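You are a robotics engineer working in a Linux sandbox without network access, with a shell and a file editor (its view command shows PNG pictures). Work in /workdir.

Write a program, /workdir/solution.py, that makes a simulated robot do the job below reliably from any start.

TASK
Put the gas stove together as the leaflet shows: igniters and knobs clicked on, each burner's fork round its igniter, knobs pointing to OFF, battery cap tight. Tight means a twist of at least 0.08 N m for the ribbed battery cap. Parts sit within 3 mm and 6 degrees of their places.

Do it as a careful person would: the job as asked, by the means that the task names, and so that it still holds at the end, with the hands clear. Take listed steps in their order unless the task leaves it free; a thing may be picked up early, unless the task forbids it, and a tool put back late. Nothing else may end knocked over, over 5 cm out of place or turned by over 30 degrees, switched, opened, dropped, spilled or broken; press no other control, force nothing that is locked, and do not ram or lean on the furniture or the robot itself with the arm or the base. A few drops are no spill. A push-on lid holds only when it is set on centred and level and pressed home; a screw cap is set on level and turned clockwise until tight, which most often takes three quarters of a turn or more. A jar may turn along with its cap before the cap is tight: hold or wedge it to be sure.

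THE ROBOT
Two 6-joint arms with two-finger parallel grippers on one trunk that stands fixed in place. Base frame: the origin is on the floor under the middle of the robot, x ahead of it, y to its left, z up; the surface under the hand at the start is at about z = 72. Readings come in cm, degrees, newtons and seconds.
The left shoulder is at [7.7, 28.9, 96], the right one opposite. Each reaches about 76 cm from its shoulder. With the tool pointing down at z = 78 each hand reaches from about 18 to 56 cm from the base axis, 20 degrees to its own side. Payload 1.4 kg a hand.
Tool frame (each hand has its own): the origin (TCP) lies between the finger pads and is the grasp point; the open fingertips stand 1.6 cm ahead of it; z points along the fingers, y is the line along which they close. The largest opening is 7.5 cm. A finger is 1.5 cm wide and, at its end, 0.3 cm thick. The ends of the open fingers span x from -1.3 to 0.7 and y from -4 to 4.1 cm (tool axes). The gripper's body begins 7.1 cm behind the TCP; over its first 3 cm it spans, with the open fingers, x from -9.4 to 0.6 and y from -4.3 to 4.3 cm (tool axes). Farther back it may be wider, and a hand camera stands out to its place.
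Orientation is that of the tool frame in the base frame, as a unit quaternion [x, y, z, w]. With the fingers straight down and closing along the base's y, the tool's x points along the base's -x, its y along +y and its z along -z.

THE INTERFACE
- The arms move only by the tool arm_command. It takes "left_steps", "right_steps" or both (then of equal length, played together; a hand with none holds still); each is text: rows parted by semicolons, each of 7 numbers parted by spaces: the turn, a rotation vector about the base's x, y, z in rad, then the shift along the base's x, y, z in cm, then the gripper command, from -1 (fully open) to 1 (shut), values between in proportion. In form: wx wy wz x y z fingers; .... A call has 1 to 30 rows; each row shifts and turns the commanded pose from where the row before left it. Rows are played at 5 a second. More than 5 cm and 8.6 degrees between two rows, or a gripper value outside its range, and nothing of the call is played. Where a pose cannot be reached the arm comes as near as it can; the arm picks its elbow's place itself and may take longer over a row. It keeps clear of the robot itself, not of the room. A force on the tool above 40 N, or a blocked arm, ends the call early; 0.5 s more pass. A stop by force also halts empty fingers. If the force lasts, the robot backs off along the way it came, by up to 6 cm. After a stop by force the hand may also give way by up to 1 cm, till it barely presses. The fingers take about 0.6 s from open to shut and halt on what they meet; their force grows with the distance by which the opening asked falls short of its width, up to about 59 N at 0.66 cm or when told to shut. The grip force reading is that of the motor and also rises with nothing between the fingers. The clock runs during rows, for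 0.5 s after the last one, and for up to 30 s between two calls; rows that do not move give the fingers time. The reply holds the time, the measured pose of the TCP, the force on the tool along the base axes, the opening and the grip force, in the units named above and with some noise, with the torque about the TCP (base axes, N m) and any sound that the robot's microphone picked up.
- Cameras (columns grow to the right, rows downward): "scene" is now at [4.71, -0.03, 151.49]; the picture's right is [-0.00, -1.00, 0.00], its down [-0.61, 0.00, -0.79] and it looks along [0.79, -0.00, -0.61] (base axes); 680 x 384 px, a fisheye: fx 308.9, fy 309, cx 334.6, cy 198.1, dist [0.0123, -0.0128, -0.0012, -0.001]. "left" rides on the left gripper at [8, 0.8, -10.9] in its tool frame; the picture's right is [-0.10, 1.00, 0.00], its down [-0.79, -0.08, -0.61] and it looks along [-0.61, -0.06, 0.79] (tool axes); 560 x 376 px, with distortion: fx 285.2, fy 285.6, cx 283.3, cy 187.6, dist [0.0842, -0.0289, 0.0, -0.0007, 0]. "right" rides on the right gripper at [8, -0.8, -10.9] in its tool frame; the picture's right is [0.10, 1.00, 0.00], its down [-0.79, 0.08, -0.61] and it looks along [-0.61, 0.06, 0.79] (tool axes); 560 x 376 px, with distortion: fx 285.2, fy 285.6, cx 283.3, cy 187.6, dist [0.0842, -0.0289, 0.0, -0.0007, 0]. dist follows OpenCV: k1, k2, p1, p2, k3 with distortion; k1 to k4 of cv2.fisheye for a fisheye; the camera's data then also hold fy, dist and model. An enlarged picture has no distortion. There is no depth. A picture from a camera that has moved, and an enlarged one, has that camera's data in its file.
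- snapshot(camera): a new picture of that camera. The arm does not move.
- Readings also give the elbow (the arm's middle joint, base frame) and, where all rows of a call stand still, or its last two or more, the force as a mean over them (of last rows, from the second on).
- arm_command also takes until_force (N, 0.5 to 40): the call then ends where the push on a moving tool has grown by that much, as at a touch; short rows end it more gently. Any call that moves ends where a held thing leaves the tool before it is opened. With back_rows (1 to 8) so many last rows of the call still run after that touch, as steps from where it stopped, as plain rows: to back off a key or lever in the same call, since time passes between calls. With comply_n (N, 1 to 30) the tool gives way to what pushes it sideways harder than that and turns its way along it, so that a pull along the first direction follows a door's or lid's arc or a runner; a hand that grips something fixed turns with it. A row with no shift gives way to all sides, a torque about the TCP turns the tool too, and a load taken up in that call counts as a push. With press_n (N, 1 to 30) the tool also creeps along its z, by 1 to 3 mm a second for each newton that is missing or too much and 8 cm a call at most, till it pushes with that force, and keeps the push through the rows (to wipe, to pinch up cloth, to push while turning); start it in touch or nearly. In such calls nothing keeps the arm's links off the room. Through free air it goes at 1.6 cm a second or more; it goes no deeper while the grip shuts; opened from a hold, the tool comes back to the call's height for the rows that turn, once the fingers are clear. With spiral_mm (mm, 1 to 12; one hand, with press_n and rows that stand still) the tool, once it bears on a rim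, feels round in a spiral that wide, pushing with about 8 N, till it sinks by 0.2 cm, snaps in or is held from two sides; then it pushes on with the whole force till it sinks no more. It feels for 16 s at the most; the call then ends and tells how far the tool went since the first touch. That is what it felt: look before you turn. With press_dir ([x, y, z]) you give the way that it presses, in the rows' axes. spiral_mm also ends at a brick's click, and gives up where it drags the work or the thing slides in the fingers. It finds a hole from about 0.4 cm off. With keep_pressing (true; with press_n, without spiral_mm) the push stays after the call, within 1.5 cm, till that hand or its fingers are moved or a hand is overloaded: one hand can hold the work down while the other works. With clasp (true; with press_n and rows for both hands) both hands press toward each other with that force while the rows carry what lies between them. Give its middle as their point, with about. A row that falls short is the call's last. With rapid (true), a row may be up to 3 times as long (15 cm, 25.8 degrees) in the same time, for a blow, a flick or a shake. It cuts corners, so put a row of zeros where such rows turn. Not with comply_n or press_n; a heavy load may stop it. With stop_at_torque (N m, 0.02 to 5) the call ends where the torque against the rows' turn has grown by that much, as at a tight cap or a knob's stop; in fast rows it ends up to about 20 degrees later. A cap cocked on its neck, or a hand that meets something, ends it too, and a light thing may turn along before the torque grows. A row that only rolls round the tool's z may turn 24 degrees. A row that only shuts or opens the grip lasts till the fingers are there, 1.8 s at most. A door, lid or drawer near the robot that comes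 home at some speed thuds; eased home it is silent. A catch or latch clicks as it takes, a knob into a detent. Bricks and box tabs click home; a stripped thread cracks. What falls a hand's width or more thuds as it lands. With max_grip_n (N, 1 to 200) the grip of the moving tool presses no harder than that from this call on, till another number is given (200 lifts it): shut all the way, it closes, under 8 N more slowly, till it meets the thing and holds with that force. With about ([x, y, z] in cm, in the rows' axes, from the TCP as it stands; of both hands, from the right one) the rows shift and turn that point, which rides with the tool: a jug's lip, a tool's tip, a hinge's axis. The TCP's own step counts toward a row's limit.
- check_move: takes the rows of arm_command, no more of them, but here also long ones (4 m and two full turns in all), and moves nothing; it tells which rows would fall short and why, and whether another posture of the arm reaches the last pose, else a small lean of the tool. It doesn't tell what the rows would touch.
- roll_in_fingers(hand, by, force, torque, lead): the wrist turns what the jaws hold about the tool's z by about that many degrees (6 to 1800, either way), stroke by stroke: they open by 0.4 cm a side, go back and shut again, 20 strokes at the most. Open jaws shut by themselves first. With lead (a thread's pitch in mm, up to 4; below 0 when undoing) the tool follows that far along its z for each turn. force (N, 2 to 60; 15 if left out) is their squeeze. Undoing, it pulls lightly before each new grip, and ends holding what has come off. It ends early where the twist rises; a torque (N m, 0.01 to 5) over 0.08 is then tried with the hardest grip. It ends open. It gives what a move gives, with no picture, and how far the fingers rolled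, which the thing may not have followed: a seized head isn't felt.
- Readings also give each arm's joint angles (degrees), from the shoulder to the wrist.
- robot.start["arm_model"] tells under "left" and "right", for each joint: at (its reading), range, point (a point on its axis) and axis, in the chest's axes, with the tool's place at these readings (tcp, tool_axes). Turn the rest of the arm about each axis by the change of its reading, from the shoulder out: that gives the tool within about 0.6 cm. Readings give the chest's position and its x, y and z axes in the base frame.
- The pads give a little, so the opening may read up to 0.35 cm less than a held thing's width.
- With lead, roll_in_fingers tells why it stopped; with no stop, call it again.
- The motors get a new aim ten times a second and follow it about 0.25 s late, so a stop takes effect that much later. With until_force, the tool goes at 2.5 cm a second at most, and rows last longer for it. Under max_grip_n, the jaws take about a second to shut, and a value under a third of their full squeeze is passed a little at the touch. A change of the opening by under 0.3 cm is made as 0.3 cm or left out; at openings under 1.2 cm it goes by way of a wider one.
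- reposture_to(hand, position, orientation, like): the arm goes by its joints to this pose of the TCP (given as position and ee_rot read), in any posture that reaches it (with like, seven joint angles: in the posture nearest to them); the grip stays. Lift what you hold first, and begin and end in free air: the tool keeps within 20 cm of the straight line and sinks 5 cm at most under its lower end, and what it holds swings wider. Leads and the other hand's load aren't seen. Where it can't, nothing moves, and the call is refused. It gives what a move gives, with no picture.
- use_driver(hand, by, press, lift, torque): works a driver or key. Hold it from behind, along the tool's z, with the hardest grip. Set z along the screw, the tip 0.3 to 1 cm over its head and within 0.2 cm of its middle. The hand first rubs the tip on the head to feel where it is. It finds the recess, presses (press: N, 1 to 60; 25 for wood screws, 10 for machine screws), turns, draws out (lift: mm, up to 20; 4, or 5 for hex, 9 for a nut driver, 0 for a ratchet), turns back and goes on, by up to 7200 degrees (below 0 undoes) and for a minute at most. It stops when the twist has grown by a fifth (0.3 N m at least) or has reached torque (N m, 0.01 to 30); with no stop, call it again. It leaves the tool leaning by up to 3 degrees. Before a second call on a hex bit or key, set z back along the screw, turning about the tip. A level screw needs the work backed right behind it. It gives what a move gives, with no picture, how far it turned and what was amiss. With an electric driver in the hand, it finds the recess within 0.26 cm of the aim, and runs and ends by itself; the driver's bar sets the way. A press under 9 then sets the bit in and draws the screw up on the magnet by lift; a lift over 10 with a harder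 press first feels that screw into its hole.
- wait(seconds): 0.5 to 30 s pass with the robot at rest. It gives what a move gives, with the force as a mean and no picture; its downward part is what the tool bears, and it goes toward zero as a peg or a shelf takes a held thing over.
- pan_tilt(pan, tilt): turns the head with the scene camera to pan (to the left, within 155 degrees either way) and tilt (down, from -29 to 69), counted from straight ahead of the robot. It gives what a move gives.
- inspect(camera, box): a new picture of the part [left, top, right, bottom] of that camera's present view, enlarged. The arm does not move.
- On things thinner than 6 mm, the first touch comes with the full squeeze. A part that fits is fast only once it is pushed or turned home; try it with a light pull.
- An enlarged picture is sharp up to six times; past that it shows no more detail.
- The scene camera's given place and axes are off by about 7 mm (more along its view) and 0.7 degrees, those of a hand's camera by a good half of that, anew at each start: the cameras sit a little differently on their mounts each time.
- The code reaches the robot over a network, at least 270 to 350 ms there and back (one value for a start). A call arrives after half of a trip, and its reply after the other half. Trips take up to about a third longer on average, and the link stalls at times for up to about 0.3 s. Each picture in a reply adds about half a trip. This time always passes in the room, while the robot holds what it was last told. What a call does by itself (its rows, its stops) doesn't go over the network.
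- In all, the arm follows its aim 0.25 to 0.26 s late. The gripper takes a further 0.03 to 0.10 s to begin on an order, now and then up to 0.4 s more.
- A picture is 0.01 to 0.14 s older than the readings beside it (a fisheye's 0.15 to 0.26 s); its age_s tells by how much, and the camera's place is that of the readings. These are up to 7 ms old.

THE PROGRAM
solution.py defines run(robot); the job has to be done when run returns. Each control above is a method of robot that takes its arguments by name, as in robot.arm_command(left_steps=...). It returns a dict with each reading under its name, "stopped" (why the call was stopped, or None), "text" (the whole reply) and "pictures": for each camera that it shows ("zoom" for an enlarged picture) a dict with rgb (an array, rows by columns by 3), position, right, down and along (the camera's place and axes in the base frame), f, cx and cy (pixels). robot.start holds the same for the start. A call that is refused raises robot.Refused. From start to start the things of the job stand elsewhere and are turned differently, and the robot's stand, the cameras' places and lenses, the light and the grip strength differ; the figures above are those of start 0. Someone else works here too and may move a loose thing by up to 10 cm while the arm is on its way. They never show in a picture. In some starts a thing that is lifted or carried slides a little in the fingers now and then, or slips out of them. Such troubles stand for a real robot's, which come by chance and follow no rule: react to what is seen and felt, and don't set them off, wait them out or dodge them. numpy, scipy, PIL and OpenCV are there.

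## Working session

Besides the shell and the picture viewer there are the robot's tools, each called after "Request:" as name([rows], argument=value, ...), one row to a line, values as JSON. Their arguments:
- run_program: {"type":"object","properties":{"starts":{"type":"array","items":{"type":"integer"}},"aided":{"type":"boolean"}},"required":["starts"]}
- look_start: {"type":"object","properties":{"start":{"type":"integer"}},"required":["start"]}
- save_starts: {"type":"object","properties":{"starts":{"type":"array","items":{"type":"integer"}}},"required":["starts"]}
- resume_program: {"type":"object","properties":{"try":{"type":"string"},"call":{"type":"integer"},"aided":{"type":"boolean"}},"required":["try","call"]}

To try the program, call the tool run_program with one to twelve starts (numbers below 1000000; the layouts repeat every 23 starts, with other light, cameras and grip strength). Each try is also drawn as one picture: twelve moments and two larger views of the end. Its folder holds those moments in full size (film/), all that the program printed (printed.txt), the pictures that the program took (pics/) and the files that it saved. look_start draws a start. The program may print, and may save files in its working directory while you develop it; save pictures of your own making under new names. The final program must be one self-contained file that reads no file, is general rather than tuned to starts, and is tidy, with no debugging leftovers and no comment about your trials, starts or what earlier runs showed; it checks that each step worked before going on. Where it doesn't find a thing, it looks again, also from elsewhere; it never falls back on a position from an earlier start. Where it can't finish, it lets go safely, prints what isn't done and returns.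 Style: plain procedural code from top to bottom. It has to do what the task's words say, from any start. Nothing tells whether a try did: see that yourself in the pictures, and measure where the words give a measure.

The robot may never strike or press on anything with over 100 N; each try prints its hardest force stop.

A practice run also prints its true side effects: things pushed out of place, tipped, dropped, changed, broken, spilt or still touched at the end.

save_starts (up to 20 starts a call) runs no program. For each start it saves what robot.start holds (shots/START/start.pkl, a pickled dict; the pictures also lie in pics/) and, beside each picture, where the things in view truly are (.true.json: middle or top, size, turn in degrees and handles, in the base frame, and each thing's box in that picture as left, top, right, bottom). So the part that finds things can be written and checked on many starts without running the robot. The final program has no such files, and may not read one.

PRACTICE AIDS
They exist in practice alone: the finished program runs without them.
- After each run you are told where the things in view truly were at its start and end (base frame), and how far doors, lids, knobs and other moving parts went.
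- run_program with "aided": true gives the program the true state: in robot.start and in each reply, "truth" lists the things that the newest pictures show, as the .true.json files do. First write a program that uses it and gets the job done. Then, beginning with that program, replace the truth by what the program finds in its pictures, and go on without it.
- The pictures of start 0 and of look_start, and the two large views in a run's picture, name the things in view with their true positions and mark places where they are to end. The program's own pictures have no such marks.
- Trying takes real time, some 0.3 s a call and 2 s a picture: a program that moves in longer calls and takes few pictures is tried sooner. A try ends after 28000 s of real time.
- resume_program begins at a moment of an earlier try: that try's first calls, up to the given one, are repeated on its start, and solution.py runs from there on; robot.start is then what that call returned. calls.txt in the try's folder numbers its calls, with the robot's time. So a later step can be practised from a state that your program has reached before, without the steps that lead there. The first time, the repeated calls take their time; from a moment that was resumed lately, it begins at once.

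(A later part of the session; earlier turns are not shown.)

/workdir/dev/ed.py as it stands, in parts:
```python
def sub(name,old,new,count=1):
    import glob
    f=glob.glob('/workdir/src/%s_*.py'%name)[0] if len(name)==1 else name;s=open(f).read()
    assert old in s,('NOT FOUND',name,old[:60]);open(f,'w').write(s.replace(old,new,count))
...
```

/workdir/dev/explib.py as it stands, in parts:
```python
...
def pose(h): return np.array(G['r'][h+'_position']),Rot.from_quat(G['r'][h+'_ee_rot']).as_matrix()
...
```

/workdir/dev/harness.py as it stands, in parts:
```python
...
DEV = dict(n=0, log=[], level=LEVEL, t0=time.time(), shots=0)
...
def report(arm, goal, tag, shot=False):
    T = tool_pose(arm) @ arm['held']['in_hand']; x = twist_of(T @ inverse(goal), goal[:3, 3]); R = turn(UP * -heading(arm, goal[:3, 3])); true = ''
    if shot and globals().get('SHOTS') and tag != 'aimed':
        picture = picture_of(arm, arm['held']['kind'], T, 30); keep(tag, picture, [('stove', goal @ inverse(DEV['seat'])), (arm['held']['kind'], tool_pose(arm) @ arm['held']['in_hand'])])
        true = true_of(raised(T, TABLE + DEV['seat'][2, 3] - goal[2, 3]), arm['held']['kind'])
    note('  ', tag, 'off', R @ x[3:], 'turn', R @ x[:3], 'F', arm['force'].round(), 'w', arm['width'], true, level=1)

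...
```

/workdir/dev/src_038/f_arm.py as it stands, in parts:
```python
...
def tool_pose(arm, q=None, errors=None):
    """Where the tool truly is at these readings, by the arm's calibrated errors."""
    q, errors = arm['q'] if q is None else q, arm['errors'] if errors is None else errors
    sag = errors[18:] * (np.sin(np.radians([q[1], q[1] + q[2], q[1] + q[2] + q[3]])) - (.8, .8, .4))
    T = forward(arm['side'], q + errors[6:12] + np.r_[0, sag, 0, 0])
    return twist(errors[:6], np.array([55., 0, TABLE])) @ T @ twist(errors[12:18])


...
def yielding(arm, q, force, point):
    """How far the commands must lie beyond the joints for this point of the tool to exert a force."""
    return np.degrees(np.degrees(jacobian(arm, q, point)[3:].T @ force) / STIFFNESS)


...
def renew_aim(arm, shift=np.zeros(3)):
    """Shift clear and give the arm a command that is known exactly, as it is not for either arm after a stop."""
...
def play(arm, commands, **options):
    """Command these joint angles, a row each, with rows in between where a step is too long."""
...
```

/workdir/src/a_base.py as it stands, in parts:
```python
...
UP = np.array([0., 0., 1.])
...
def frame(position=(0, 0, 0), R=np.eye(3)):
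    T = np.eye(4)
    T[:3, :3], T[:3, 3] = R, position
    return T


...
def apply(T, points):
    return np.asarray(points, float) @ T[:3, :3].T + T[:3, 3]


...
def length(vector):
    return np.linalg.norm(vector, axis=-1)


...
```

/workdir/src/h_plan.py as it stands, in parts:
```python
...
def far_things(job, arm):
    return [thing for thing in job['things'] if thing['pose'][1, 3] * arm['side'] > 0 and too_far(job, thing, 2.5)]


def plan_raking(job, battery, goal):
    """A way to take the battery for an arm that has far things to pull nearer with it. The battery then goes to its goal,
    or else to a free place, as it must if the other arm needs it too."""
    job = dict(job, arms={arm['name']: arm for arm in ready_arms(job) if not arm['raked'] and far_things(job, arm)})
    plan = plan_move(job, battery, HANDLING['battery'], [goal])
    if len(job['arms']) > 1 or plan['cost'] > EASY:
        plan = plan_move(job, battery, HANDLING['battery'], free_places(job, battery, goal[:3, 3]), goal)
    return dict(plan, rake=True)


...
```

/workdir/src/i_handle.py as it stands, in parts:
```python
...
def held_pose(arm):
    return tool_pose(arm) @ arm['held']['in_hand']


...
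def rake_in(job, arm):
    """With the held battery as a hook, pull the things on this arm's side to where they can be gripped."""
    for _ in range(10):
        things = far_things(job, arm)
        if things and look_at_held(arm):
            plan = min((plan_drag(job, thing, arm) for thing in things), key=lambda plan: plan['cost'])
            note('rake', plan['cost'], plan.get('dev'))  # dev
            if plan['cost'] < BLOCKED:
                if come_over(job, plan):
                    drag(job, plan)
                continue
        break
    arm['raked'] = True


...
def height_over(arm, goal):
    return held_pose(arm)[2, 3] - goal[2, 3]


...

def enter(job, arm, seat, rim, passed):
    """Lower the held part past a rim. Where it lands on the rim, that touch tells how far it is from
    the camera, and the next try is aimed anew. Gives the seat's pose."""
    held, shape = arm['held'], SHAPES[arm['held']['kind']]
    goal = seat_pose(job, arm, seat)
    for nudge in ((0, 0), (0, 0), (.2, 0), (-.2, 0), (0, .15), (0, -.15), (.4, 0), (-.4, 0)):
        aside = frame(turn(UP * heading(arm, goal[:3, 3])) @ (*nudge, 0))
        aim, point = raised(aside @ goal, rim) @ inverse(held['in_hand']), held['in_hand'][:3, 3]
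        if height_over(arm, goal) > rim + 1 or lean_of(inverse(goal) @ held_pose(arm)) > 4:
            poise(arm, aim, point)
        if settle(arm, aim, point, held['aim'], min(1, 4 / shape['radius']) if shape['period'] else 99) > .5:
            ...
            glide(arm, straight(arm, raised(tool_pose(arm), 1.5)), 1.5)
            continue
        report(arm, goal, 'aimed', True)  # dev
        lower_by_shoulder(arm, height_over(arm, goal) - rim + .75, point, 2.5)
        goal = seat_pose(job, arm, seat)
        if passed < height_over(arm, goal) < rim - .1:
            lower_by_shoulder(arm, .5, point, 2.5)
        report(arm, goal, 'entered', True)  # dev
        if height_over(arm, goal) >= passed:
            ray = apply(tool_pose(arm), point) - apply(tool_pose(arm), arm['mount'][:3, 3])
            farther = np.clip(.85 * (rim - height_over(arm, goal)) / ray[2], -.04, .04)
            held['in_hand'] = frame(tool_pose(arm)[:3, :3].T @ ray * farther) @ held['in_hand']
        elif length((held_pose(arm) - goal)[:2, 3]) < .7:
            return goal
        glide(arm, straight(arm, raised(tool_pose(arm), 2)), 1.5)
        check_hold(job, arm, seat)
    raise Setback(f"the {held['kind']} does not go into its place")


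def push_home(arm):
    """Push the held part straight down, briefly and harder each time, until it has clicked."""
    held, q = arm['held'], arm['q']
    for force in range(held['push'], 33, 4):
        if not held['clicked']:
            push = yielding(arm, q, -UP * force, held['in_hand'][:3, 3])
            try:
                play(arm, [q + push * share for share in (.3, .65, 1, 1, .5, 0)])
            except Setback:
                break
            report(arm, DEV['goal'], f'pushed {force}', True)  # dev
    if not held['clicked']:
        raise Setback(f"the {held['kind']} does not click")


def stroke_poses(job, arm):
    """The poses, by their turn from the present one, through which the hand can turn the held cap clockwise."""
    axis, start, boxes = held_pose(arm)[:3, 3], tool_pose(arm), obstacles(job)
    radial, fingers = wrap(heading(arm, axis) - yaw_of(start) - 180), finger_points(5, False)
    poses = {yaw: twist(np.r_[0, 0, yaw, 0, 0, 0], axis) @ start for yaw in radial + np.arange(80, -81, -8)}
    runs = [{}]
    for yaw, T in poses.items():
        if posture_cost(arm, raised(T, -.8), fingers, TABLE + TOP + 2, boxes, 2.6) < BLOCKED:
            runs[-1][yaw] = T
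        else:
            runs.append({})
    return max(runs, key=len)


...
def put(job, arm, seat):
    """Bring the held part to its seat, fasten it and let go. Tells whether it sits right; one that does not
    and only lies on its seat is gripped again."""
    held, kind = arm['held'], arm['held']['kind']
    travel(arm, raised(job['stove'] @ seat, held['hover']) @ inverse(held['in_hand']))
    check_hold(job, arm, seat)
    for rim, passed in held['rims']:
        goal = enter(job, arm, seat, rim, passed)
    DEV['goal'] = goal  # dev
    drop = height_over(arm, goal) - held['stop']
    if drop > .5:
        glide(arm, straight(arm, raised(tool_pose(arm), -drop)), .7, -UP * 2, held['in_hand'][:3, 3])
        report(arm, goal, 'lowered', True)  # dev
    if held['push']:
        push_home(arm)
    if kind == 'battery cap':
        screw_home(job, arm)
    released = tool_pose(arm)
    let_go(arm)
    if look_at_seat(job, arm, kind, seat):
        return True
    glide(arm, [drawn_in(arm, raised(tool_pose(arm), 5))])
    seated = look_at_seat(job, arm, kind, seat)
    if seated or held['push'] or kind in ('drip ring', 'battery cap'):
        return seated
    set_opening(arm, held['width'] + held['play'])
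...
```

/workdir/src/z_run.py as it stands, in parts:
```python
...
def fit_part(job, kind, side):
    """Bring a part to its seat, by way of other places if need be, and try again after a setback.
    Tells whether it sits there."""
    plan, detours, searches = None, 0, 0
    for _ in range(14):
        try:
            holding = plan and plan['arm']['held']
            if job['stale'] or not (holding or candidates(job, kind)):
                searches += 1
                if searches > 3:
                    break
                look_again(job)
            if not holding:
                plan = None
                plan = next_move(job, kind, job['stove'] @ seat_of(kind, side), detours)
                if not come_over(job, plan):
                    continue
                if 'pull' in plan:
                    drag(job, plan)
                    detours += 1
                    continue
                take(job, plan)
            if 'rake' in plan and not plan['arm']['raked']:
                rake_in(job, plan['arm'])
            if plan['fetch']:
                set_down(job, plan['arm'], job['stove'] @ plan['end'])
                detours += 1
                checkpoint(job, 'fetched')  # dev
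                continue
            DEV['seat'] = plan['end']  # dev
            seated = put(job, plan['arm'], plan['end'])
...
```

```bash
cd /workdir; cat src/g_see*; cat dev/build.py; cat dev/ed.py; cat dev/log.sh
```

```text
# ---------------------------------------------------------------- looking

def new_arm(robot, name, unsure):
    """An arm's state. Its camera's true place on the gripper is found from the fingers in the first picture."""
    doubt = spread(.8, .8, 1, 1.2, 1.2, 1.2, .5, .6, .6, 2, 1, 2, .3, .3, .3, .05, .05, .05, .7, .7, .7)
    arm = dict(name=name, side=SIDE[name], robot=robot, grip=-1, held=None, errors=np.zeros(len(doubt)), doubt=doubt,
               pulse=np.tile(PULSE_START, (2, 1)), unsure=unsure, views=0, raked=False)
    take_readings(arm, robot.start)
    picture = read_picture(robot.start['pictures'][name])
    picture['pose'] = arm['given_mount'] = inverse(arm['read']) @ picture['pose']
    T, share, _ = fit_pose(picture, fingers_shape(arm['width']), np.eye(4), spread(.4, .4, .4, .3, .3, .3))
    note('fingers', name, share, twist_of(T))  # dev
    arm['mount'] = inverse(T) @ picture['pose']
    arm['lens'] = {key: picture[key] for key in ('focus', 'middle', 'dist', 'model', 'size')}
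    return arm


def box_around(view, points, margin):
    """The box of a camera's view that holds these points."""
    pixels = project(view, points)
    size = min((pixels.max(0) - pixels.min(0)).max() + 2 * margin, view['size'].min())
    corner = np.clip((pixels.max(0) + pixels.min(0) - size) / 2, 0, view['size'] - size)
    return [int(value) for value in (*corner, *(corner + size))]


def hand_picture(arm, points=None, margin=25):
    """A picture from the hand, enlarged round the points if there are any, with the fingers left out."""
    if points is None:
        data = arm['robot'].snapshot(camera=arm['name'])['pictures'][arm['name']]
    else:
        box = box_around(dict(arm['lens'], pose=tool_pose(arm) @ arm['mount']), points, margin)
        data = arm['robot'].inspect(camera=arm['name'], box=box)['pictures']['zoom']
    picture = read_picture(data)
    arm['q'] = backward(arm['side'], picture['pose'] @ inverse(arm['given_mount']))[0]
    picture['pose'] = tool_pose(arm) @ arm['mount']
    for piece in FINGER_PIECES:
        for side in (1, -1):
            corners = np.array([(x, side * (arm['width'] / 2 + y), z) for x, z, *span in piece for y in span])
            hide(picture, apply(tool_pose(arm), corners), int(1 + picture['focus'][0] / 190))
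    return picture


def tool_rotation(yaw, tilt):
    """The tool pointing down and, by the tilt, forward along the yaw, with the fingers side by side."""
    return turn(UP * yaw) @ turn((0, 180 - tilt, 0))


def view_from(job, arm, T, points=None):
    """A picture from the hand at this pose, or None if it does not get there."""
    try:
        make_room(job, arm)
        travel(arm, T)
        return hand_picture(arm, points)
    except Setback as trouble:
        print(f'Setback: {trouble}')
        note('SETBACK', trouble, level=0)  # dev
        rise_clear(arm)


def standing(job):
    """The shapes and poses of the parts that are already on the stove."""
    return [(SHAPES[kind], job['stove'] @ seat) for kind, seat in job['seated']]


def calibrate(job, arm):
    """Find the arm's errors from how the stove looks to its camera from several poses."""
    side = arm['side']
    for x, y, z, tilt, swing in ((14, -16, 19, 15, 0), (12, -6, 16, 35, 0), (3, -12, 15, 25, -15), (18, -13, 14, 5, -25),
                                 (8, -18, 13, 40, 20), (12, -2, 13, 35, 0)):
        point = apply(job['stove'], (-side * x, y, z))
        poses = [frame(point, tool_rotation(heading(arm, point) + side * swing, tilt + more))
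                 for more in (*range(0, 56 - tilt, 5), -10, -20, -30)]
        poses = [T for T in poses if can_reach(arm, T, 2)]
        picture = poses and view_from(job, arm, poses[0])
        if not picture:
            continue
        pivot = tool_pose(arm)[:3, 3]
        H = np.array([twist_of(tool_pose(arm, errors=arm['errors'] + change) @ inverse(tool_pose(arm)), pivot)
                      for change in -.01 * np.eye(len(arm['errors']))]).T * 100
        doubt = H @ arm['doubt'] @ H.T + spread(.12, .12, .15, .08, .08, .05)
        T, share, left = fit_pose(picture, SHAPES['stove'], job['stove'], doubt, standing(job), pivot)
        note('calibrate', share, twist_of(T @ inverse(job['stove']), pivot))  # dev
        keep('calibrate', picture, [('stove', T)])  # dev
        if share > .6:
            gain = arm['doubt'] @ H.T @ np.linalg.inv(doubt)
            arm['errors'] = arm['errors'] + gain @ twist_of(T @ inverse(job['stove']), pivot)
            arm['doubt'] = arm['doubt'] - gain @ (doubt - left) @ gain.T
            arm['views'] += 1
    note('errors', arm['errors'])  # dev


def ready_arms(job):
    return [arm for arm in job['arms'].values() if arm['views'] > 1]


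def scene_pictures(job, stove):
    """Enlarged pictures from the head of a stove that stands about there, and of the table on both its sides."""
    job['robot'].pan_tilt(pan=float(np.degrees(np.arctan2(stove[1, 3], stove[0, 3]))), tilt=52)
    wide = read_picture(job['robot'].snapshot(camera='scene')['pictures']['scene'])
    boxes = [box_around(wide, apply(stove, [(x, -5, 1)]), 95) for x in (0, -38, 38)]
    return [read_picture(job['robot'].inspect(camera='scene', box=box)['pictures']['zoom']) for box in boxes]


def survey(job):
    """Find the stove with the head's camera, and then the things whose places are not known."""
    for pan in (None, 0, 45, -45):
        guess = job['stove']
        if pan is not None:
            job['robot'].pan_tilt(pan=pan, tilt=52)
            guess = find_stove(read_picture(job['robot'].snapshot(camera='scene')['pictures']['scene']))
        if guess is None:
            continue
        pictures = scene_pictures(job, guess)
        T, share, _ = fit_pose(pictures[0], SHAPES['stove'], guess, spread(.8, .8, 3, 1.5, 1.5, 1), standing(job))
        note('scene', share, twist_of(T @ inverse(guess), guess[:3, 3]))  # dev
        if share > .5:
            break
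    else:
        raise Setback('the stove is not to be seen')
    if job['stove'] is None or length(T[:2, 3] - job['stove'][:2, 3]) + abs(yaw_of(T) - yaw_of(job['stove'])) / 3 > .6:
        job['stove'] = upright((*T[:2, 3], TABLE), yaw_of(T))
    for picture in pictures:
        picture['pose'] = job['stove'] @ inverse(T) @ picture['pose']
    spot_lost(job, pictures, table_grid(job['stove'][:3, 3], 70, .45))


def view_of(job, spot, distance, points=None):
    """A picture of a spot from the hand that gets best to that distance from it, or None."""
    views, fingers, boxes = [], finger_points(7.5, True), obstacles(job)
    for tilt, swing, arm in product(range(-30, 41, 10), (0, -40, 40), ready_arms(job)):
        T = frame(spot, tool_rotation(heading(arm, spot) + swing, tilt)) @ frame((distance / 5.5, 0, -distance))
        if (T @ arm['mount'])[0, 3] > PLATFORM[0] and posture_cost(arm, T, fingers, TABLE, boxes, 3.2) < BLOCKED:
            views.append((abs(tilt - 10) + abs(swing) + length(spot[:2] - (6, 30 * arm['side'])) / 2, arm, T))
    return view_from(job, *min(views, key=lambda view: view[0])[1:], points) if views else None


def hide_things(picture, things):
    for shape, T in things:
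        hide(picture, apply(T, shape['points']), 1)


def hide_stove(job, picture):
    hide(picture, apply(job['stove'], list(product((-20.3, 20.3), (-13, 13), (1, TOP)))), 1)


def loose(job, rack):
    """The shapes and poses of the rack (if rack is true), or of the other things that are not yet on the stove."""
    return [(SHAPES[thing['kind']], thing['pose']) for thing in job['things'] if (thing['kind'] == 'rack') == rack]


def ground_grid(job, middle, reach, step):
    """Places on the table, the rack and the stove."""
    grid = table_grid(middle, reach, step)
    for T, half, _, height in obstacles(job):
        grid[(np.abs(apply(inverse(T), grid))[:, :2] < half).all(1) & (half[1] > 1), 2] = TABLE + height
    return grid


def spot_fallen(job, thing, pictures):
    """Look closely wherever the pictures show something like a part that may have fallen, to see whether and how it lies
    there. A mixer tube looks the same at both ends; it has most likely fallen away from where it stood."""
    kind, old, rack = thing['kind'], thing['pose'], loose(job, True)
    middle, grid = UP * SHAPES[kind]['height'] / 2, ground_grid(job, thing['last'], 40, .3)
    grid, spots = grid[[remoteness(job, place) < 80 and depth_within(job, place) > -9 for place in grid]], []
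    pale = SHAPES[kind]['colour'] == SHAPES['stove']['colour']
    for picture in pictures if pale else ():
        hide_stove(job, picture)
    for T in [T for picture in pictures for T in fallen_sightings(picture, kind, grid, rack, [old])[:4]]:
        spots += [apply(T, middle)] * all(length(apply(T, middle) - spot) > 3 for spot in spots)
    for spot in sorted(spots, key=lambda spot: length(spot - old[:3, 3]) + length(spot - thing['last']))[:4]:
        picture = view_of(job, spot, 15, spot + list(product((-3.5, 3.5), (-3.5, 3.5), (0,))))
        if not picture:
            continue
        hide_things(picture, loose(job, False) + standing(job))
        if pale:
            hide_stove(job, picture)
        found = fallen_sightings(picture, kind, ground_grid(job, spot, 4, .15), rack, [old], .76)
        keep('fallen', picture, [(kind, T) for T in found[:1]])  # dev
        for T in found[:1]:
            if kind == 'mixer tube' and fallen(T) and T[:2, 2] @ (spot - old[:3, 3])[:2] < 0:
                T = T @ frame(2 * middle, turn((0, 180, 0)))
            back = 'slot' in thing and not fallen(T) and length((T - old)[:3, 3]) < 1.2
            job['things'].append(thing if back else dict(kind=kind, pose=T))
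            job['slots'] += [thing['slot']] if back else []
            note('FOUND', kind, back, apply(T, middle), lean_of(T), T[:2, 2], level=0)  # dev
            return True
    return False


def spot_lost(job, pictures, grid):
    for picture in pictures:
        hide(picture, [PLATFORM * (x, y, z) for x in (0, .5, 1) for y in np.linspace(-1, 1, 21) for z in (1, 1.07)], 1)
        hide_things(picture, loose(job, False) + standing(job))
    if hands_free(job):
        job['fallen'] = [thing for thing in job['fallen'] if not spot_fallen(job, thing, pictures)]
    for picture in pictures:
        hide_stove(job, picture)
        hide_things(picture, loose(job, True) + loose(job, False))
    for thing in find_things(pictures, job['lost'], grid):
        job['lost'].remove(thing['kind'])
        job['things'].append(thing)
        if thing['kind'] == 'rack':
            job['things'] += [dict(kind=slot[0], pose=thing['pose'] @ frame(slot[1]), slot=slot) for slot in job['slots']]
    for picture in pictures: keep('survey', picture, [(t['kind'], t['pose']) for t in job['things']])  # dev
    note('lost', job['lost'], len(job['fallen']))  # dev


def hands_free(job):
    return not any(arm['held'] for arm in job['arms'].values())


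def search_by_hand(job):
    """Look over the table, place by place, with the hands' cameras for things that the head does not see."""
    spots = apply(job['stove'], [(30, 6, 0), (-30, 6, 0), (-30, -20, 0), (-6, -22, 0), (20, -22, 0), (45, -15, 0), (-48, -10, 0)])
    for spot in [thing['last'] for thing in job['fallen']] + list(spots):
        picture = (job['lost'] or job['fallen']) and hands_free(job) and view_of(job, spot, 22)
        if picture:
            spot_lost(job, [picture], table_grid(spot, 28, .4))


def lose(job, thing):
    """Forget where a thing was. What stands in the rack is found again with the rack; what can fall over may have fallen."""
    racked = 'slot' in thing
    job['things'] = [other for other in job['things']
                     if other is not thing and not (racked and ('slot' in other or other['kind'] == 'rack'))]
    if thing['kind'] in TOPPLING and not racked:
        job['fallen'].append(dict(thing, last=thing['pose'][:3, 3]))
    else:
        job['lost'].append('rack' if racked else thing['kind'])
    job['stale'] = True


def outline_of(job):
    """The hull of everything that stands on the table, within which there surely is table."""
    things = [dict(kind='stove', pose=job['stove'])] + job['things']
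    points = np.vstack([apply(thing['pose'], SHAPES[thing['kind']]['points']) for thing in things])
    return cv2.convexHull(points[:, :2].astype(np.float32))


def depth_within(job, point):
    return cv2.pointPolygonTest(job['outline'], tuple(point[:2]), True)
"""build.py [--final] [--from RUN CALL] [--level N] [--tail file] [NAME=value ...]"""
import sys,glob,base64,os,re
a=sys.argv[1:];os.chdir('/workdir')
parts=[open(f).read().rstrip('\n')+'\n\n\n' for f in sorted(glob.glob('src/[a-z]_*.py'))]
text=''.join(parts).rstrip('\n')+'\n'
if '--final' in a:
    text=''.join(l for l in text.splitlines(True) if not l.rstrip().endswith('# dev'))
else:
    res=None
    if '--from' in a:
        i=a.index('--from');d=glob.glob('runs/%03d_*'%int(a[i+1])+(a[i+3] if len(a)>i+3 and a[i+3].startswith('start') else ''))[0];res=base64.b64encode(open(d+'/state%04d.pkl'%int(a[i+2]),'rb').read())
    lv=int(a[a.index('--level')+1]) if '--level' in a else 1
    import pickle
    if not os.path.exists('dev/keys.txt'):
        K={}
        for s in range(20):
            d=pickle.load(open(f'shots/{s}/start.pkl','rb'));K[round(d['left_position'][1]+d['right_position'][0],2)]=s
        open('dev/keys.txt','w').write(repr(K))
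    text+='\nKEYS='+open('dev/keys.txt').read()
    text+='\n\nLEVEL=%d\nRESUME=%r\nUNTIL=99\n'%(lv,res)+''.join(x+'\n' for x in a if re.match(r'^[A-Z_]+=',x))+open('dev/harness.py').read()
    if '--tail' in a: text+='\n'+open('dev/'+a[a.index('--tail')+1]).read()
import dis,builtins,types
def codes(c):
    yield c
    for k in c.co_consts:
        if isinstance(k,types.CodeType): yield from codes(k)
C=compile(text,'solution.py','exec');defined={i.argval for i in dis.get_instructions(C) if i.opname in('STORE_NAME','STORE_GLOBAL')}|set(dir(builtins))
used={i.argval for c in codes(C) for i in dis.get_instructions(c) if i.opname in('LOAD_GLOBAL','LOAD_NAME')}-{'__name__'}
assert not used-defined,used-defined
if '--final' in a: print('unused',defined-used-set(dir(builtins)))
open('solution.py','w').write(text);print('built',len(text.splitlines()),'lines')
def sub(name,old,new,count=1):
    import glob
    f=glob.glob('/workdir/src/%s_*.py'%name)[0] if len(name)==1 else name;s=open(f).read()
    assert old in s,('NOT FOUND',name,old[:60]);open(f,'w').write(s.replace(old,new,count))
def between(name,a,b,new):
    import glob
    f=glob.glob('/workdir/src/%s_*.py'%name)[0] if len(name)==1 else name;s=open(f).read()
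    i=s.index(a);j=s.index(b,i+1) if b else len(s);open(f,'w').write(s[:i]+new+s[j:])
#!/bin/bash
# log.sh RUN from to [levels]
awk -F'|' -v a=$2 -v b=$3 -v L=${4:-1} '{split($2,x," "); if (x[1]>=a && x[1]<=b && $1<=L) print substr($2,1,165)}' /workdir/runs/0$1/notes.txt | grep -v "sighting" | sed 's/ (the readings are.*//; s/; the commanded pose.*//; s/\(stove 0[.0-9]* \[[^]]*\]\).*/\1/'
```

```bash
cd /workdir; cp -r src dev/src_040; dev/log.sh 40_start20 481 1000 1 | grep -v "^ *[0-9]* *[0-9.]* *\(stove\|held\|seated\)" | cut -c1-150 | head -170
```

```text
481    truth 
481 ==  14 battery 0 t 1462
485 thing battery 0.83 [0.26,-0.04,0.,0.02,-1.68,-0.07] 0.55
487 thing battery 0.83 [0.11,-0.09,-0.,0.12,0.06,0.11] 0.66
489 thing battery 0.86 [0.11,0.03,0.,-0.12,-0.01,-0.14] 0.52
490 down [-0.09,-0.04,-0.03,-0.07,0.04,0.02] [-1.3,-0.7,2.1]
492 gripped 1.25 [-0.19,-0.09,0.06,0.,-0.07,-0.] gap -0.00
494 rake 12.70 [42.9,-32.,6.1,-60.5,3.7,5.1]
496 thing knob 0.65 [0.05,0.11,-4.34,-0.17,-0.01,-0.16] -0.16
497 rake 11.37 [44.5,-31.,6.7,-60.2,3.9,5.]
499 thing knob 0.62 [-0.03,0.05,0.14,0.22,0.,0.18] 0.02
501 thing knob 0.65 [0.04,-0.06,-0.07,-0.09,-0.14,-0.25] -0.23
503 hook [-0.12,1.09,-0.,-0.03,-0.14,0.78]
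504 hook low [-0.19,2.07,0.03,-0.36,-0.17,-0.38] 0.31
506 dragged [-0.13,0.5,-0.43,-5.87,1.73,-1.35] -0.65 [6.3,0.8,-4.7]
509 thing knob 0.84 [-0.34,0.07,-18.7,4.17,-0.92,0.12] -0.10
510 rake -2.75 [49.8,-32.,12.,-60.3,2.5,5.2]
512 thing knob 0.78 [-0.31,0.13,-0.23,-0.1,0.16,-0.12] -0.22
514 thing knob 0.81 [-0.2,0.17,0.06,-0.04,0.17,0.02] -0.20
514 hook [0.35,-0.71,-0.16,0.02,-0.14,0.95]
515 hook low [0.37,0.04,-0.12,-0.2,-0.23,0.02] 0.57
517 dragged [-0.36,0.62,-0.11,-6.,1.08,-1.18] -0.62 [6.7,0.5,-4.9]
520 thing knob 0.88 [-0.29,-0.21,-11.17,4.35,-0.01,0.17] -0.05
521 rake 6.36 [50.,-30.6,28.9,-61.9,1.5,6.1]
523 thing knob 0.64 [-0.06,-0.19,-0.69,-0.09,-0.09,-0.18] -0.23
525 thing knob 0.72 [-0.03,-0.17,-0.05,-0.02,0.17,0.04] -0.19
527 hook [0.16,0.77,0.2,0.08,-0.09,0.59]
528 hook low [0.02,1.35,0.16,-0.16,-0.2,-0.26] 0.27
530 dragged [0.16,-0.87,-0.24,-5.42,-1.22,-0.27] 0.26 [7.2,1.1,-4.5]
533 thing knob 0.72 [-0.09,-0.16,-10.18,1.19,1.15,0.1] -0.09
534 rake 43.69 [50.,32.,0.2,104.8,1.,6.8]
537 thing knob 0.41 [0.34,-0.2,6.59,-0.14,-0.12,-0.07] -0.16
538 thing knob 0.36 [0.21,-0.06,7.13,-0.12,-0.16,-0.11] -0.20
538 SETBACK the knob is not where it was
547 scene 0.84 [0.23,-0.24,-0.01,0.02,-0.01,0.83]
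547 lost [] 0
548 rake 44.23 [50.,32.,1.8,103.7,1.1,6.9]
551 thing knob 0.23 [-0.07,0.04,-0.8,-0.28,-0.31,-0.01] -0.01
552 thing knob 0.20 [0.01,-0.08,171.85,0.22,0.16,-0.03] -0.03
552 SETBACK the knob is not where it was
561 scene 0.84 [0.22,-0.24,-0.02,0.01,-0.01,0.83]
561 lost [] 0
562 rake 44.99 [50.,32.,2.5,104.1,1.1,6.9]
565 thing knob 0.27 [-0.17,0.1,-0.52,-0.22,-0.43,-0.07] -0.07
566 thing knob 0.24 [-0.02,-0.,14.23,-0.24,-0.2,-0.] -0.00
566 SETBACK the knob is not where it was
575 scene 0.83 [0.23,-0.25,-0.01,0.01,-0.01,0.83]
575 lost [] 0
576 rake 53.14 [43.2,32.,0.2,108.,1.,8.3]
579 thing knob 0.40 [-0.26,0.13,-0.35,-0.23,-0.38,-0.1] -0.11
580 thing knob 0.50 [-0.17,0.11,-0.08,-0.2,-0.4,-0.12] -0.13
580 SETBACK the knob is not where it was
583 == FAILED battery 0
589 ==  15 knob -1 t 2179
594 scene 0.83 [0.23,-0.25,-0.01,0.02,-0.01,0.83]
594 lost [] 0
594 plan knob True 65.78 left 30.00
596 thing knob 0.72 [-0.09,-0.4,-3.6,0.28,0.24,-0.01] -0.01
598 thing knob 0.67 [-0.14,0.18,-0.12,0.03,0.02,-0.05] -0.07
600 down [0.37,-0.01,0.07,-0.12,-0.09,-0.24] [-1.6,-0.6,4.2]
602 gripped 3.36 [0.25,0.01,-0.09,-0.06,0.21,0.04] gap -0.25
608 ==  fetched t 2241
608 plan knob False 11.91 left 10.00
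610 thing knob 0.75 [-0.29,0.12,5.05,0.05,0.47,0.02] 6.23
610 plan knob False 11.37 left 10.00
612 thing knob 0.71 [-0.05,0.11,0.29,-0.03,0.05,0.03] 6.25
614 thing knob 0.61 [-0.19,0.02,0.04,-0.02,-0.25,0.01] 6.26
617 down [-0.64,1.1,-0.07,-0.31,0.13,-0.57] [-5.9,1.5,2.9]
619 gripped 1.01 [-0.65,-1.14,0.06,-0.34,-0.15,0.04] gap -0.56
627    aimed off [0.09,-0.02,1.11] turn [-0.82,-0.5,-0.06] F [-6.,1.,-1.] w 1.01 
629    entered off [-0.24,-0.1,0.39] turn [-0.79,0.61,-0.05] F [-8.,1.,3.] w 1.01 
630    pushed 16 off [-0.12,-0.08,0.58] turn [-0.67,0.44,-0.01] F [6.,-1.,2.] w 1.01 
631    pushed 20 off [-0.16,-0.19,0.56] turn [-0.76,0.3,-0.02] F [3.,-2.,2.] w 1.01 
632    pushed 24 off [-0.2,-0.16,0.52] turn [-0.76,0.3,-0.02] F [-5.,2.,1.] w 1.01 
633    pushed 28 off [-0.21,-0.05,0.5] turn [-0.78,0.3,-0.02] F [-6.,0.,0.] w 1.01 
634    pushed 32 off [-0.33,-0.1,0.5] turn [-0.75,0.19,-0.02] F [-8.,2.,0.] w 1.01 
634 SETBACK the knob does not click
642    aimed off [0.4,-0.04,2.08] turn [-0.96,-1.59,-0.44] F [-7.,1.,-1.] w 1.01 
644    entered off [-0.24,-0.08,0.43] turn [-0.91,0.93,-0.4] F [-5.,0.,3.] w 1.01 
645    pushed 16 off [-0.19,-0.11,0.56] turn [-0.83,0.73,-0.35] F [2.,-0.,2.] w 1.01 
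646    pushed 20 off [-0.29,-0.1,0.55] turn [-0.81,0.62,-0.47] F [-8.,2.,-2.] w 1.01 
647    pushed 24 off [-0.3,-0.07,0.65] turn [-0.85,0.84,-0.35] F [-8.,2.,-1.] w 1.01 
648    pushed 28 off [-0.28,-0.16,0.55] turn [-0.82,0.73,-0.46] F [4.,-1.,3.] w 1.01 
649    pushed 32 off [-0.36,0.04,0.57] turn [-0.89,0.95,-0.23] F [-2.,1.,1.] w 1.01 
649 SETBACK the knob does not click
658    aimed off [0.33,0.05,1.9] turn [-0.59,-1.3,0.14] F [2.,-0.,-0.] w 1.01 
660    entered off [-0.13,-0.03,0.46] turn [-0.36,0.38,0.02] F [-1.,1.,4.] w 1.01 
661    pushed 16 off [-0.15,0.04,0.57] turn [-0.2,0.39,0.11] F [-8.,2.,-1.] w 1.01 
662    pushed 20 off [-0.1,0.01,0.59] turn [-0.18,0.27,0.1] F [2.,-1.,3.] w 1.01 
663    pushed 24 off [-0.11,0.04,0.57] turn [-0.2,0.39,0.11] F [-1.,-0.,1.] w 1.01 
664    pushed 28 off [-0.18,0.07,0.61] turn [-0.28,0.14,0.1] F [-8.,2.,-1.] w 1.01 
665    pushed 32 off [-0.12,0.01,0.85] turn [-0.4,0.13,0.1] F [-4.,2.,0.] w 1.01 
665 SETBACK the knob does not click
675    aimed off [0.36,-0.03,2.34] turn [-0.46,-1.,0.27] F [1.,-0.,-1.] w 1.01 
678    entered off [-0.27,-0.01,0.42] turn [-0.4,1.22,0.26] F [-8.,2.,4.] w 1.01 
679    pushed 16 off [-0.21,-0.07,0.64] turn [-0.27,1.24,0.15] F [1.,0.,3.] w 1.01 
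680    pushed 20 off [-0.25,0.05,0.65] turn [-0.34,0.77,0.37] F [1.,-1.,2.] w 1.01 
681    pushed 24 off [-0.17,-0.03,0.6] turn [-0.36,1.,0.26] F [4.,-1.,4.] w 1.01 
682    pushed 28 off [-0.27,0.09,0.59] turn [-0.38,0.99,0.37] F [-7.,2.,-1.] w 1.01 
683    pushed 32 off [0.01,-0.05,0.94] turn [-0.31,0.66,0.26] F [-4.,1.,-0.] w 1.01 
683 SETBACK the knob does not click
699    aimed off [-0.05,0.01,0.37] turn [-0.16,-0.42,0.13] F [-6.,2.,-2.] w 1.01 
701    entered off [0.07,-0.01,0.43] turn [-0.02,-0.54,0.08] F [-5.,2.,3.] w 1.01 
702    pushed 16 off [0.28,0.06,0.38] turn [0.22,-0.91,0.09] F [4.,-1.,1.] w 1.01 
703    pushed 20 off [0.2,0.27,0.12] turn [0.19,-0.9,0.33] F [-7.,2.,-2.] w 1.01 
704 HEARD heard: snap
704    pushed 24 off [0.28,0.08,-0.07] turn [0.15,-1.26,0.2] F [5.,-2.,1.] w 1.01 
709    truth 
709 ==  16 knob 1 t 2598
709 plan knob True 50.83 right 41.35
712 STOP stopped in row 5 (right hand): the force on the tool passed its limit at 40 N
712 SETBACK stopped in row 5 (right hand): the force on the tool passed its limit at 40 N
717 plan knob True 50.83 right 41.35
719 thing knob 0.49 [-0.4,-0.16,-0.55,-0.05,-0.46,-0.07] -0.08
721 thing knob 0.35 [-0.12,0.08,0.05,0.02,0.02,-0.12] -0.19
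722 hook [0.07,0.6,0.04,-0.13,0.06,0.89]
723 hook low [0.06,1.54,0.05,-0.51,0.13,-0.37] 0.82
725 dragged [0.82,-2.25,0.65,-3.82,-3.27,-0.03] 1.16 [6.5,1.5,-1.9]
728 thing knob 0.85 [-0.18,-0.07,-10.79,2.45,0.26,0.03] -0.05
728 plan knob True 63.07 right 35.00
730 thing knob 0.75 [-0.01,-0.22,-4.94,0.04,0.16,-0.09] -0.14
732 thing knob 0.76 [-0.1,0.3,-0.08,0.02,0.06,-0.1] -0.24
735 down [-0.11,-0.73,-0.08,-0.16,-0.1,-0.04] [-3.8,-0.9,5.2]
737 gripped 3.48 [0.19,0.61,0.04,-0.12,-0.11,0.09] gap -0.05
743 ==  fetched t 2784
743 plan knob False 35.51 right 20.00
745 thing knob 0.75 [0.11,0.03,2.82,0.01,0.13,-0.04] 6.16
747 thing knob 0.75 [-0.05,0.05,0.04,0.06,-0.21,-0.06] 6.09
750 down [-0.91,-0.11,-0.2,-0.12,0.04,-0.19] [-1.6,-2.4,3.3]
752 gripped 1.01 [-0.7,0.17,-0.04,-0.07,-0.06,0.03] gap -0.18
761    aimed off [0.01,-0.04,0.91] turn [-0.06,-0.01,-0.24] F [7.,4.,0.] w 1.01 
763    entered off [-0.01,-0.03,0.29] turn [-0.42,0.03,-0.32] F [-3.,-1.,1.] w 1.01 
764    pushed 16 off [0.12,-0.11,0.15] turn [-0.48,-0.53,-0.31] F [2.,1.,4.] w 1.01 
765 HEARD heard: snap
765    pushed 20 off [0.15,-0.13,0.11] turn [-0.45,-0.28,-0.33] F [7.,4.,2.] w 1.01 
770    truth 
770 ==  17 battery cap 0 t 2871
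770 plan battery cap True 53.09 right 48.00
772 thing battery cap 0.85 [-0.38,0.06,0.,0.06,-0.02,-0.08] -0.10
774 thing battery cap 0.88 [-0.17,0.11,-0.,0.07,0.01,-0.09] -0.19
776 down [0.79,0.09,0.12,-0.1,-0.13,0.14] [-5.8,0.8,2.8]
778 gripped 2.87 [0.77,-0.09,-0.46,0.,0.1,0.16] gap 0.11
784 ==  fetched t 2921
784 plan battery cap False 32.70 left 20.00
789 thing battery cap 0.80 [-0.08,-0.23,-0.,0.07,-0.2,-0.02] 6.18
791 thing battery cap 0.77 [0.02,-0.11,-0.,-0.03,0.11,-0.03] 6.15
793 down [0.31,1.02,-0.,-0.18,0.03,-0.07] [-4.9,2.5,0.5]
795 gripped 2.93 [0.75,-0.93,-0.25,-0.28,-0.14,-0.02] gap -0.11
809    aimed off [0.42,0.07,3.39] turn [0.29,-1.23,0.13] F [-2.,1.,-1.] w 2.93 
811    entered off [-0.51,-0.02,0.8] turn [0.14,1.99,-0.06] F [-4.,2.,3.] w 2.93 
815    aimed off [0.14,-0.,1.06] turn [0.5,0.56,0.06] F [2.,-1.,-0.] w 2.93 
817    entered off [0.04,0.01,0.64] turn [0.33,0.96,0.1] F [-6.,4.,5.] w 2.93 
818 stroke 80.09 80.09 0 [0.07,0.11,0.06] [-5.6,2.,0.4] 2.93
822 regrip [0.13,0.33,0.16,-0.06,0.06,0.06]
825 STOP stopped in row 24 (left hand): the torque grew by the amount asked
825 stroke 160.89 240.98 1 [0.09,0.27,0.03] [2.7,-0.3,1.1] 2.96
831 regrip [-0.46,0.39,0.4,-0.07,0.05,-0.08]
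834 stroke 160.51 401.50 0 [0.09,0.18,0.1] [-8.1,2.9,2.2] 2.90
841 regrip [-0.77,0.55,0.09,0.02,0.01,0.23]
844 stroke 160.42 561.91 0 [0.1,0.14,0.06] [-4.3,0.9,-0.1] 2.96
849 regrip [-0.2,0.65,0.35,-0.21,0.15,-0.4]
852 stroke 160.70 722.61 0 [0.13,0.21,0.08] [-7.9,3.5,-0.2] 2.96
855 STOP stopped in row 3 (left hand): the force on the tool passed its limit at 40 N
861 regrip [0.03,0.01,0.15,-0.03,0.14,-0.26]
864 stroke 160.81 883.42 0 [0.07,0.15,0.09] [-4.1,1.5,0.] 2.90
869 regrip [-0.04,0.35,0.31,-0.21,0.28,-0.12]
872 stroke 160.93 1044.36 0 [0.05,0.06,0.08] [-8.6,1.7,0.2] 2.96
878 regrip [-0.38,0.71,0.4,-0.2,0.2,-0.66]
881 STOP stopped in row 6 (left hand): the torque grew by the amount asked
881 stroke 31.55 1075.91 1 [0.06,-0.03,-0.21] [-6.7,4.6,0.] 2.96
```

```bash
cd /workdir; grep -n "click" runs/040_start21/notes.txt | head; cat dev/rk.py; cat dev/rk3.py; cat dev/harness.py | head -120
```

```text
from fallen import *
from far import state
import inspect
def parts(arm,T,fingers,ground,boxes,margin):
    q, spare = angles_for(arm, T)
    camera = apply(T, [arm['mount'][:3, 3], arm['mount'][:3, 3] + (-1, 0, -2.5)])
    higher = [box for box in boxes if box[0][2, 3] + box[3] > ground + .1]
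    cs=[clearance([b],apply(T,fingers)).min() for b in higher];k=int(np.argmin(cs));j=clearance(higher,apply(T,fingers)).argmin()
    return np.round([spare,clearance(boxes, camera).min() - 1.9, camera[:, 2].min() - TABLE - 1.3, min(cs),apply(T, fingers[fingers[:, 2] < -4])[:, 2].min() - ground],2),q.round(),higher[k][0][:3,3].round(1),fingers[j].round(1)
if __name__=='__main__':
  for run,n in (('039_start40',469),('035_start17',399)):
    job=state(run,n);arm=job['arms']['left'];arm['raked']=False;job['arms']['right']['raked']=False;job.setdefault('fallen',[])
    print([(t['kind'],t['pose'][:3,3].round(1)) for t in job['things']],job['stove'][:3,3],yaw_of(job['stove']))
    bat=(candidates(job,'battery') or [dict(kind='battery',pose=upright((38.5,3,72.6)))])[0]
    p=plan_raking(job,bat,job['stove']@seat_of('battery',0));print(p['cost'],p['arm']['name'],180-lean_of(p['grasp']))
    th=far_things(job,arm)[0]
    for tilt in (0,10,20,30,40,50):
        arm['held']=dict(HANDLING['battery'],kind='battery',in_hand=inverse(grasp('battery',HANDLING['battery'],0,tilt)))
        d=plan_drag(job,th,arm);print(tilt,d['cost'],d.get('dev'))
        if 'dev' in d:
            S=th['pose']@d['grasp'];hand=np.vstack([finger_points(1.4, True), GRIPPER]);tip=apply(S,d['hook'][:3,3])
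            En=frame(d['pull']+UP*(72+d['low']-tip[2]))@S
            for T in (S,En): print('    ',parts(arm,T,hand,TABLE,obstacles(job,th),1.5))
    arm['held']=None
from rk import *
src=open('/tmp/h_old.py').read();exec(src[src.index('def plan_drag('):src.index('def plan_fetch(')].replace('plan_drag','old_drag'),g)
for run,n in (('039_start40',469),('035_start17',399),('039_start34',451),('039_start18',435),('039_start19',421)):
  job=state(run,n);job.setdefault('fallen',[])
  for arm in job['arms'].values():
    for th in far_things(job,arm):
      for tilt in (0,5,15,30) if n in (469,399) and arm['side']>0 else (10,):
        arm['held']=dict(HANDLING['battery'],kind='battery',in_hand=inverse(grasp('battery',HANDLING['battery'],0,tilt)))
        t=time.time();d=plan_drag(job,th,arm);t=time.time()-t;o=g['old_drag'](job,th,arm);print(run,th['kind'],th['pose'][:2,3].round(),tilt,round(d['cost']),d.get('dev'),round(t,1),'old',round(o['cost']),o['dev'][:4])
      arm['held']=None
import pickle, base64, time, sys
DEV = dict(n=0, log=[], level=LEVEL, t0=time.time(), shots=0)
def note(*items, level=1):
    text = ' '.join(np.array2string(np.round(a, 2), separator=',', max_line_width=999, suppress_small=True).replace(' ', '') if isinstance(a, np.ndarray)
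                    else '%.2f' % a if isinstance(a, (float, np.floating)) else str(a) for a in items)
    with open('notes.txt', 'a') as f: f.write('%d|%d %s\n' % (level, DEV['n'], text))
    if level <= DEV['level']: print(DEV['n'], text)
def keep(tag, picture, items):
    DEV['shots'] += 1
    with open('k%04d_%d.pkl' % (DEV['n'], DEV['shots']), 'wb') as f:
        pickle.dump(dict({k: v for k, v in picture.items() if k not in ('rgb', 'edges', 'colours', 'hidden')}, tag=tag, items=items, n=picture.get('n', DEV['n']),
                         hidden=cv2.imencode('.png', picture['hidden'])[1], image=cv2.imencode('.png', picture['raw'])[1]), f)
class Proxy:
    def __init__(self, robot): self.robot, self.start = robot, robot.start
    Refused = property(lambda self: self.robot.Refused)
    def __getattr__(self, name):
        def call(**k):
            r = getattr(self.robot, name)(**k); DEV['n'] += 1; DEV['last'] = r
            with open('calls.pkl', 'ab') as f: pickle.dump((DEV['n'], name, k, {a: b for a, b in r.items() if a != 'pictures'}), f)
            if r.get('truth'): DEV['truth'] = r['truth']
            for line in r['text'].split('\n'):
                if any(w in line.lower() for w in ('sound', 'click', 'thud', 'crack', 'hear')): note('HEARD', line[:150])
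            return r
        return call
def checkpoint(job, label):
    state = dict(job, robot=None, arms={n: dict(a, robot=None) for n, a in job['arms'].items()}, n=DEV['n'])
    with open('state%04d.pkl' % DEV['n'], 'wb') as f: pickle.dump(state, f)
    note('== ', label, 't', round(time.time() - DEV['t0']), level=0)
def restore(robot):
    job = pickle.loads(base64.b64decode(RESUME)); job['robot'] = robot; DEV['n'] = job.pop('n')
    for a in job['arms'].values(): a['robot'] = robot
    job.setdefault('stale', False); job.setdefault('fallen', [])
    for a in job['arms'].values(): a.setdefault('views', 6); a.setdefault('raked', False)
    return job
def true_of(T, kind):
    things = DEV.get('truth') or []
    things = things['things'] if isinstance(things, dict) else things
    c = apply(T, UP * SHAPES[kind]['height'] / 2)
    things = [t for t in things if abs(t['size'][2] - SHAPES[kind]['height']) < .3 and abs(min(t['size'][:2]) - 2 * SHAPES[kind]['radius']) < .4]
    if not things: return ''
    t = min(things, key=lambda t: length(np.array(t['centre']) - c))
    return 'TRUE-EST z %.2f tilt %s' % (t['centre'][2] - c[2], t.get('tilt'))
def report(arm, goal, tag, shot=False):
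    T = tool_pose(arm) @ arm['held']['in_hand']; x = twist_of(T @ inverse(goal), goal[:3, 3]); R = turn(UP * -heading(arm, goal[:3, 3])); true = ''
    if shot and globals().get('SHOTS') and tag != 'aimed':
        picture = picture_of(arm, arm['held']['kind'], T, 30); keep(tag, picture, [('stove', goal @ inverse(DEV['seat'])), (arm['held']['kind'], tool_pose(arm) @ arm['held']['in_hand'])])
        true = true_of(raised(T, TABLE + DEV['seat'][2, 3] - goal[2, 3]), arm['held']['kind'])
    note('  ', tag, 'off', R @ x[3:], 'turn', R @ x[:3], 'F', arm['force'].round(), 'w', arm['width'], true, level=1)

def wanted_step(job, kind, side):
    robot, number, only = job['robot'], steps().index((kind, side)), globals().get('ONLY')
    if isinstance(only, dict): only = only.get(KEYS.get(round(robot.start['left_position'][1] + robot.start['right_position'][0], 2)))
    if number < job.get('step', 0) or number > UNTIL or number in globals().get('SKIP', ()) or (only is not None and number not in only): return False
    job['step'] = number; checkpoint(job, f'{number} {kind} {side}')
    return True
if RESUME:
    new_arm = lambda *a: None
    begin = lambda job: None
def reach_of(arm):
    return length(arm['read'][:2, 3] - (6, 30 * arm['side']))
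_fit = fit_part
def fit_part(job, kind, side):
    if not _fit(job, kind, side):
        note('== FAILED', kind, side, level=0); stand_down(job)
        if DEV['n'] > 1100: return False
    return True
```

```bash
cd /workdir/dev; python - <<'E'
from ed import *
# click confirms entry
sub('i','''        if height_over(arm, goal) >= passed:
            ray = apply(tool_pose(arm), point) - apply(tool_pose(arm), arm['mount'][:3, 3])
            farther = np.clip(.85 * (rim - height_over(arm, goal)) / ray[2], -.04, .04)
            held['in_hand'] = frame(tool_pose(arm)[:3, :3].T @ ray * farther) @ held['in_hand']
        elif length((held_pose(arm) - goal)[:2, 3]) < .7:
            return goal
''','''        DEV['goal'] = goal  # dev
        if height_over(arm, goal) < passed and length((held_pose(arm) - goal)[:2, 3]) < .7 and (not held['push'] or push_home(arm)):
            return goal
        if height_over(arm, goal) >= passed or held['push']:
            ray = apply(tool_pose(arm), point) - apply(tool_pose(arm), arm['mount'][:3, 3])
            farther = np.clip(.85 * (rim - height_over(arm, goal)) / ray[2], -.04, .04)
            held['in_hand'] = frame(tool_pose(arm)[:3, :3].T @ ray * farther) @ held['in_hand']
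        if arm['name'] in arm['unsure']:
            renew_aim(arm, UP)
''')
sub('i','''    """Lower the held part past a rim. Where it lands on the rim, that touch tells how far it is from
    the camera, and the next try is aimed anew. Gives the seat's pose."""''','''    """Lower the held part past a rim, and click it on if it is of that kind. Where it lands on the rim, that touch
    tells how far it is from the camera, and the next try is aimed anew. Gives the seat's pose."""''')
s=open('/workdir/src/i_handle.py').read()
i=s.index('def push_home');j=s.index('def stroke_poses')
s=s[:i]+s[j:]
k=s.index('def enter(')
s=s[:k]+'''def push_home(arm):
    """Push the held part straight down, briefly and harder each time. Tells whether it has clicked."""
    held, q = arm['held'], arm['q']
    for force in range(held['push'], 33, 4):
        if not held['clicked']:
            push = yielding(arm, q, -UP * force, held['in_hand'][:3, 3])
            try:
                play(arm, [q + push * share for share in (.3, .65, 1, 1, .5, 0)])
            except Setback:
                break
            report(arm, DEV['goal'], f'pushed {force}', True)  # dev
    return held['clicked']


'''+s[k:]
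open('/workdir/src/i_handle.py','w').write(s)
sub('i','''    DEV['goal'] = goal  # dev
    drop = height_over(arm, goal) - held['stop']
    if drop > .5:''','''    drop = height_over(arm, goal) - held['stop']
    if drop > .5 and not held['push']:''')
sub('i','''    if held['push']:
        push_home(arm)
    if kind''','''    if kind''')
# raking budget
sub('i','''    for _ in range(10):
        things = far_things(job, arm)''','''    arm['rakes'] -= 1
    for _ in range(10):
        things = far_things(job, arm)''')
sub('i',"    arm['raked'] = True","    arm['rakes'] = 0")
sub('g',"raked=False","rakes=2")
sub('h',"if not arm['raked'] and far_things","if arm['rakes'] and far_things")
sub('z',"and not plan['arm']['raked']:","and plan['arm']['rakes']:")
sub('z',"for _ in range(14):","for _ in range(18):")
sub('z',"searches > 3","searches > 5")
sub('/workdir/dev/harness.py',"a.setdefault('raked', False)","a.setdefault('rakes', 0 if a.get('raked') else 2)")
E
grep -n "raked" ../src/*; grep -h "pushed" ../runs/0{37,38,39,40}*/notes.txt | wc -l;  grep -h -A1 "HEARD heard: snap" ../runs/0{35,36,37,38,39,40}*/notes.txt | grep -o "pushed [0-9]*" | sort | uniq -c; grep -c "does not click" ../runs/0{35,36,37,38,39,40}*/notes.txt | grep -v ":0"; grep -h -B1 -A1 "HEARD heard: snap" ../runs/0{37,38,39,40}*/notes.txt | grep -A1 -B1 snap | grep -v "pushed\|snap\|^--" | cut -c1-60 | awk '{print $2}' | sort | uniq -c
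```

```text
75
     22 pushed 16
     24 pushed 20
      3 pushed 24
../runs/040_start20/notes.txt:4
     15 entered
      2 pulse
```

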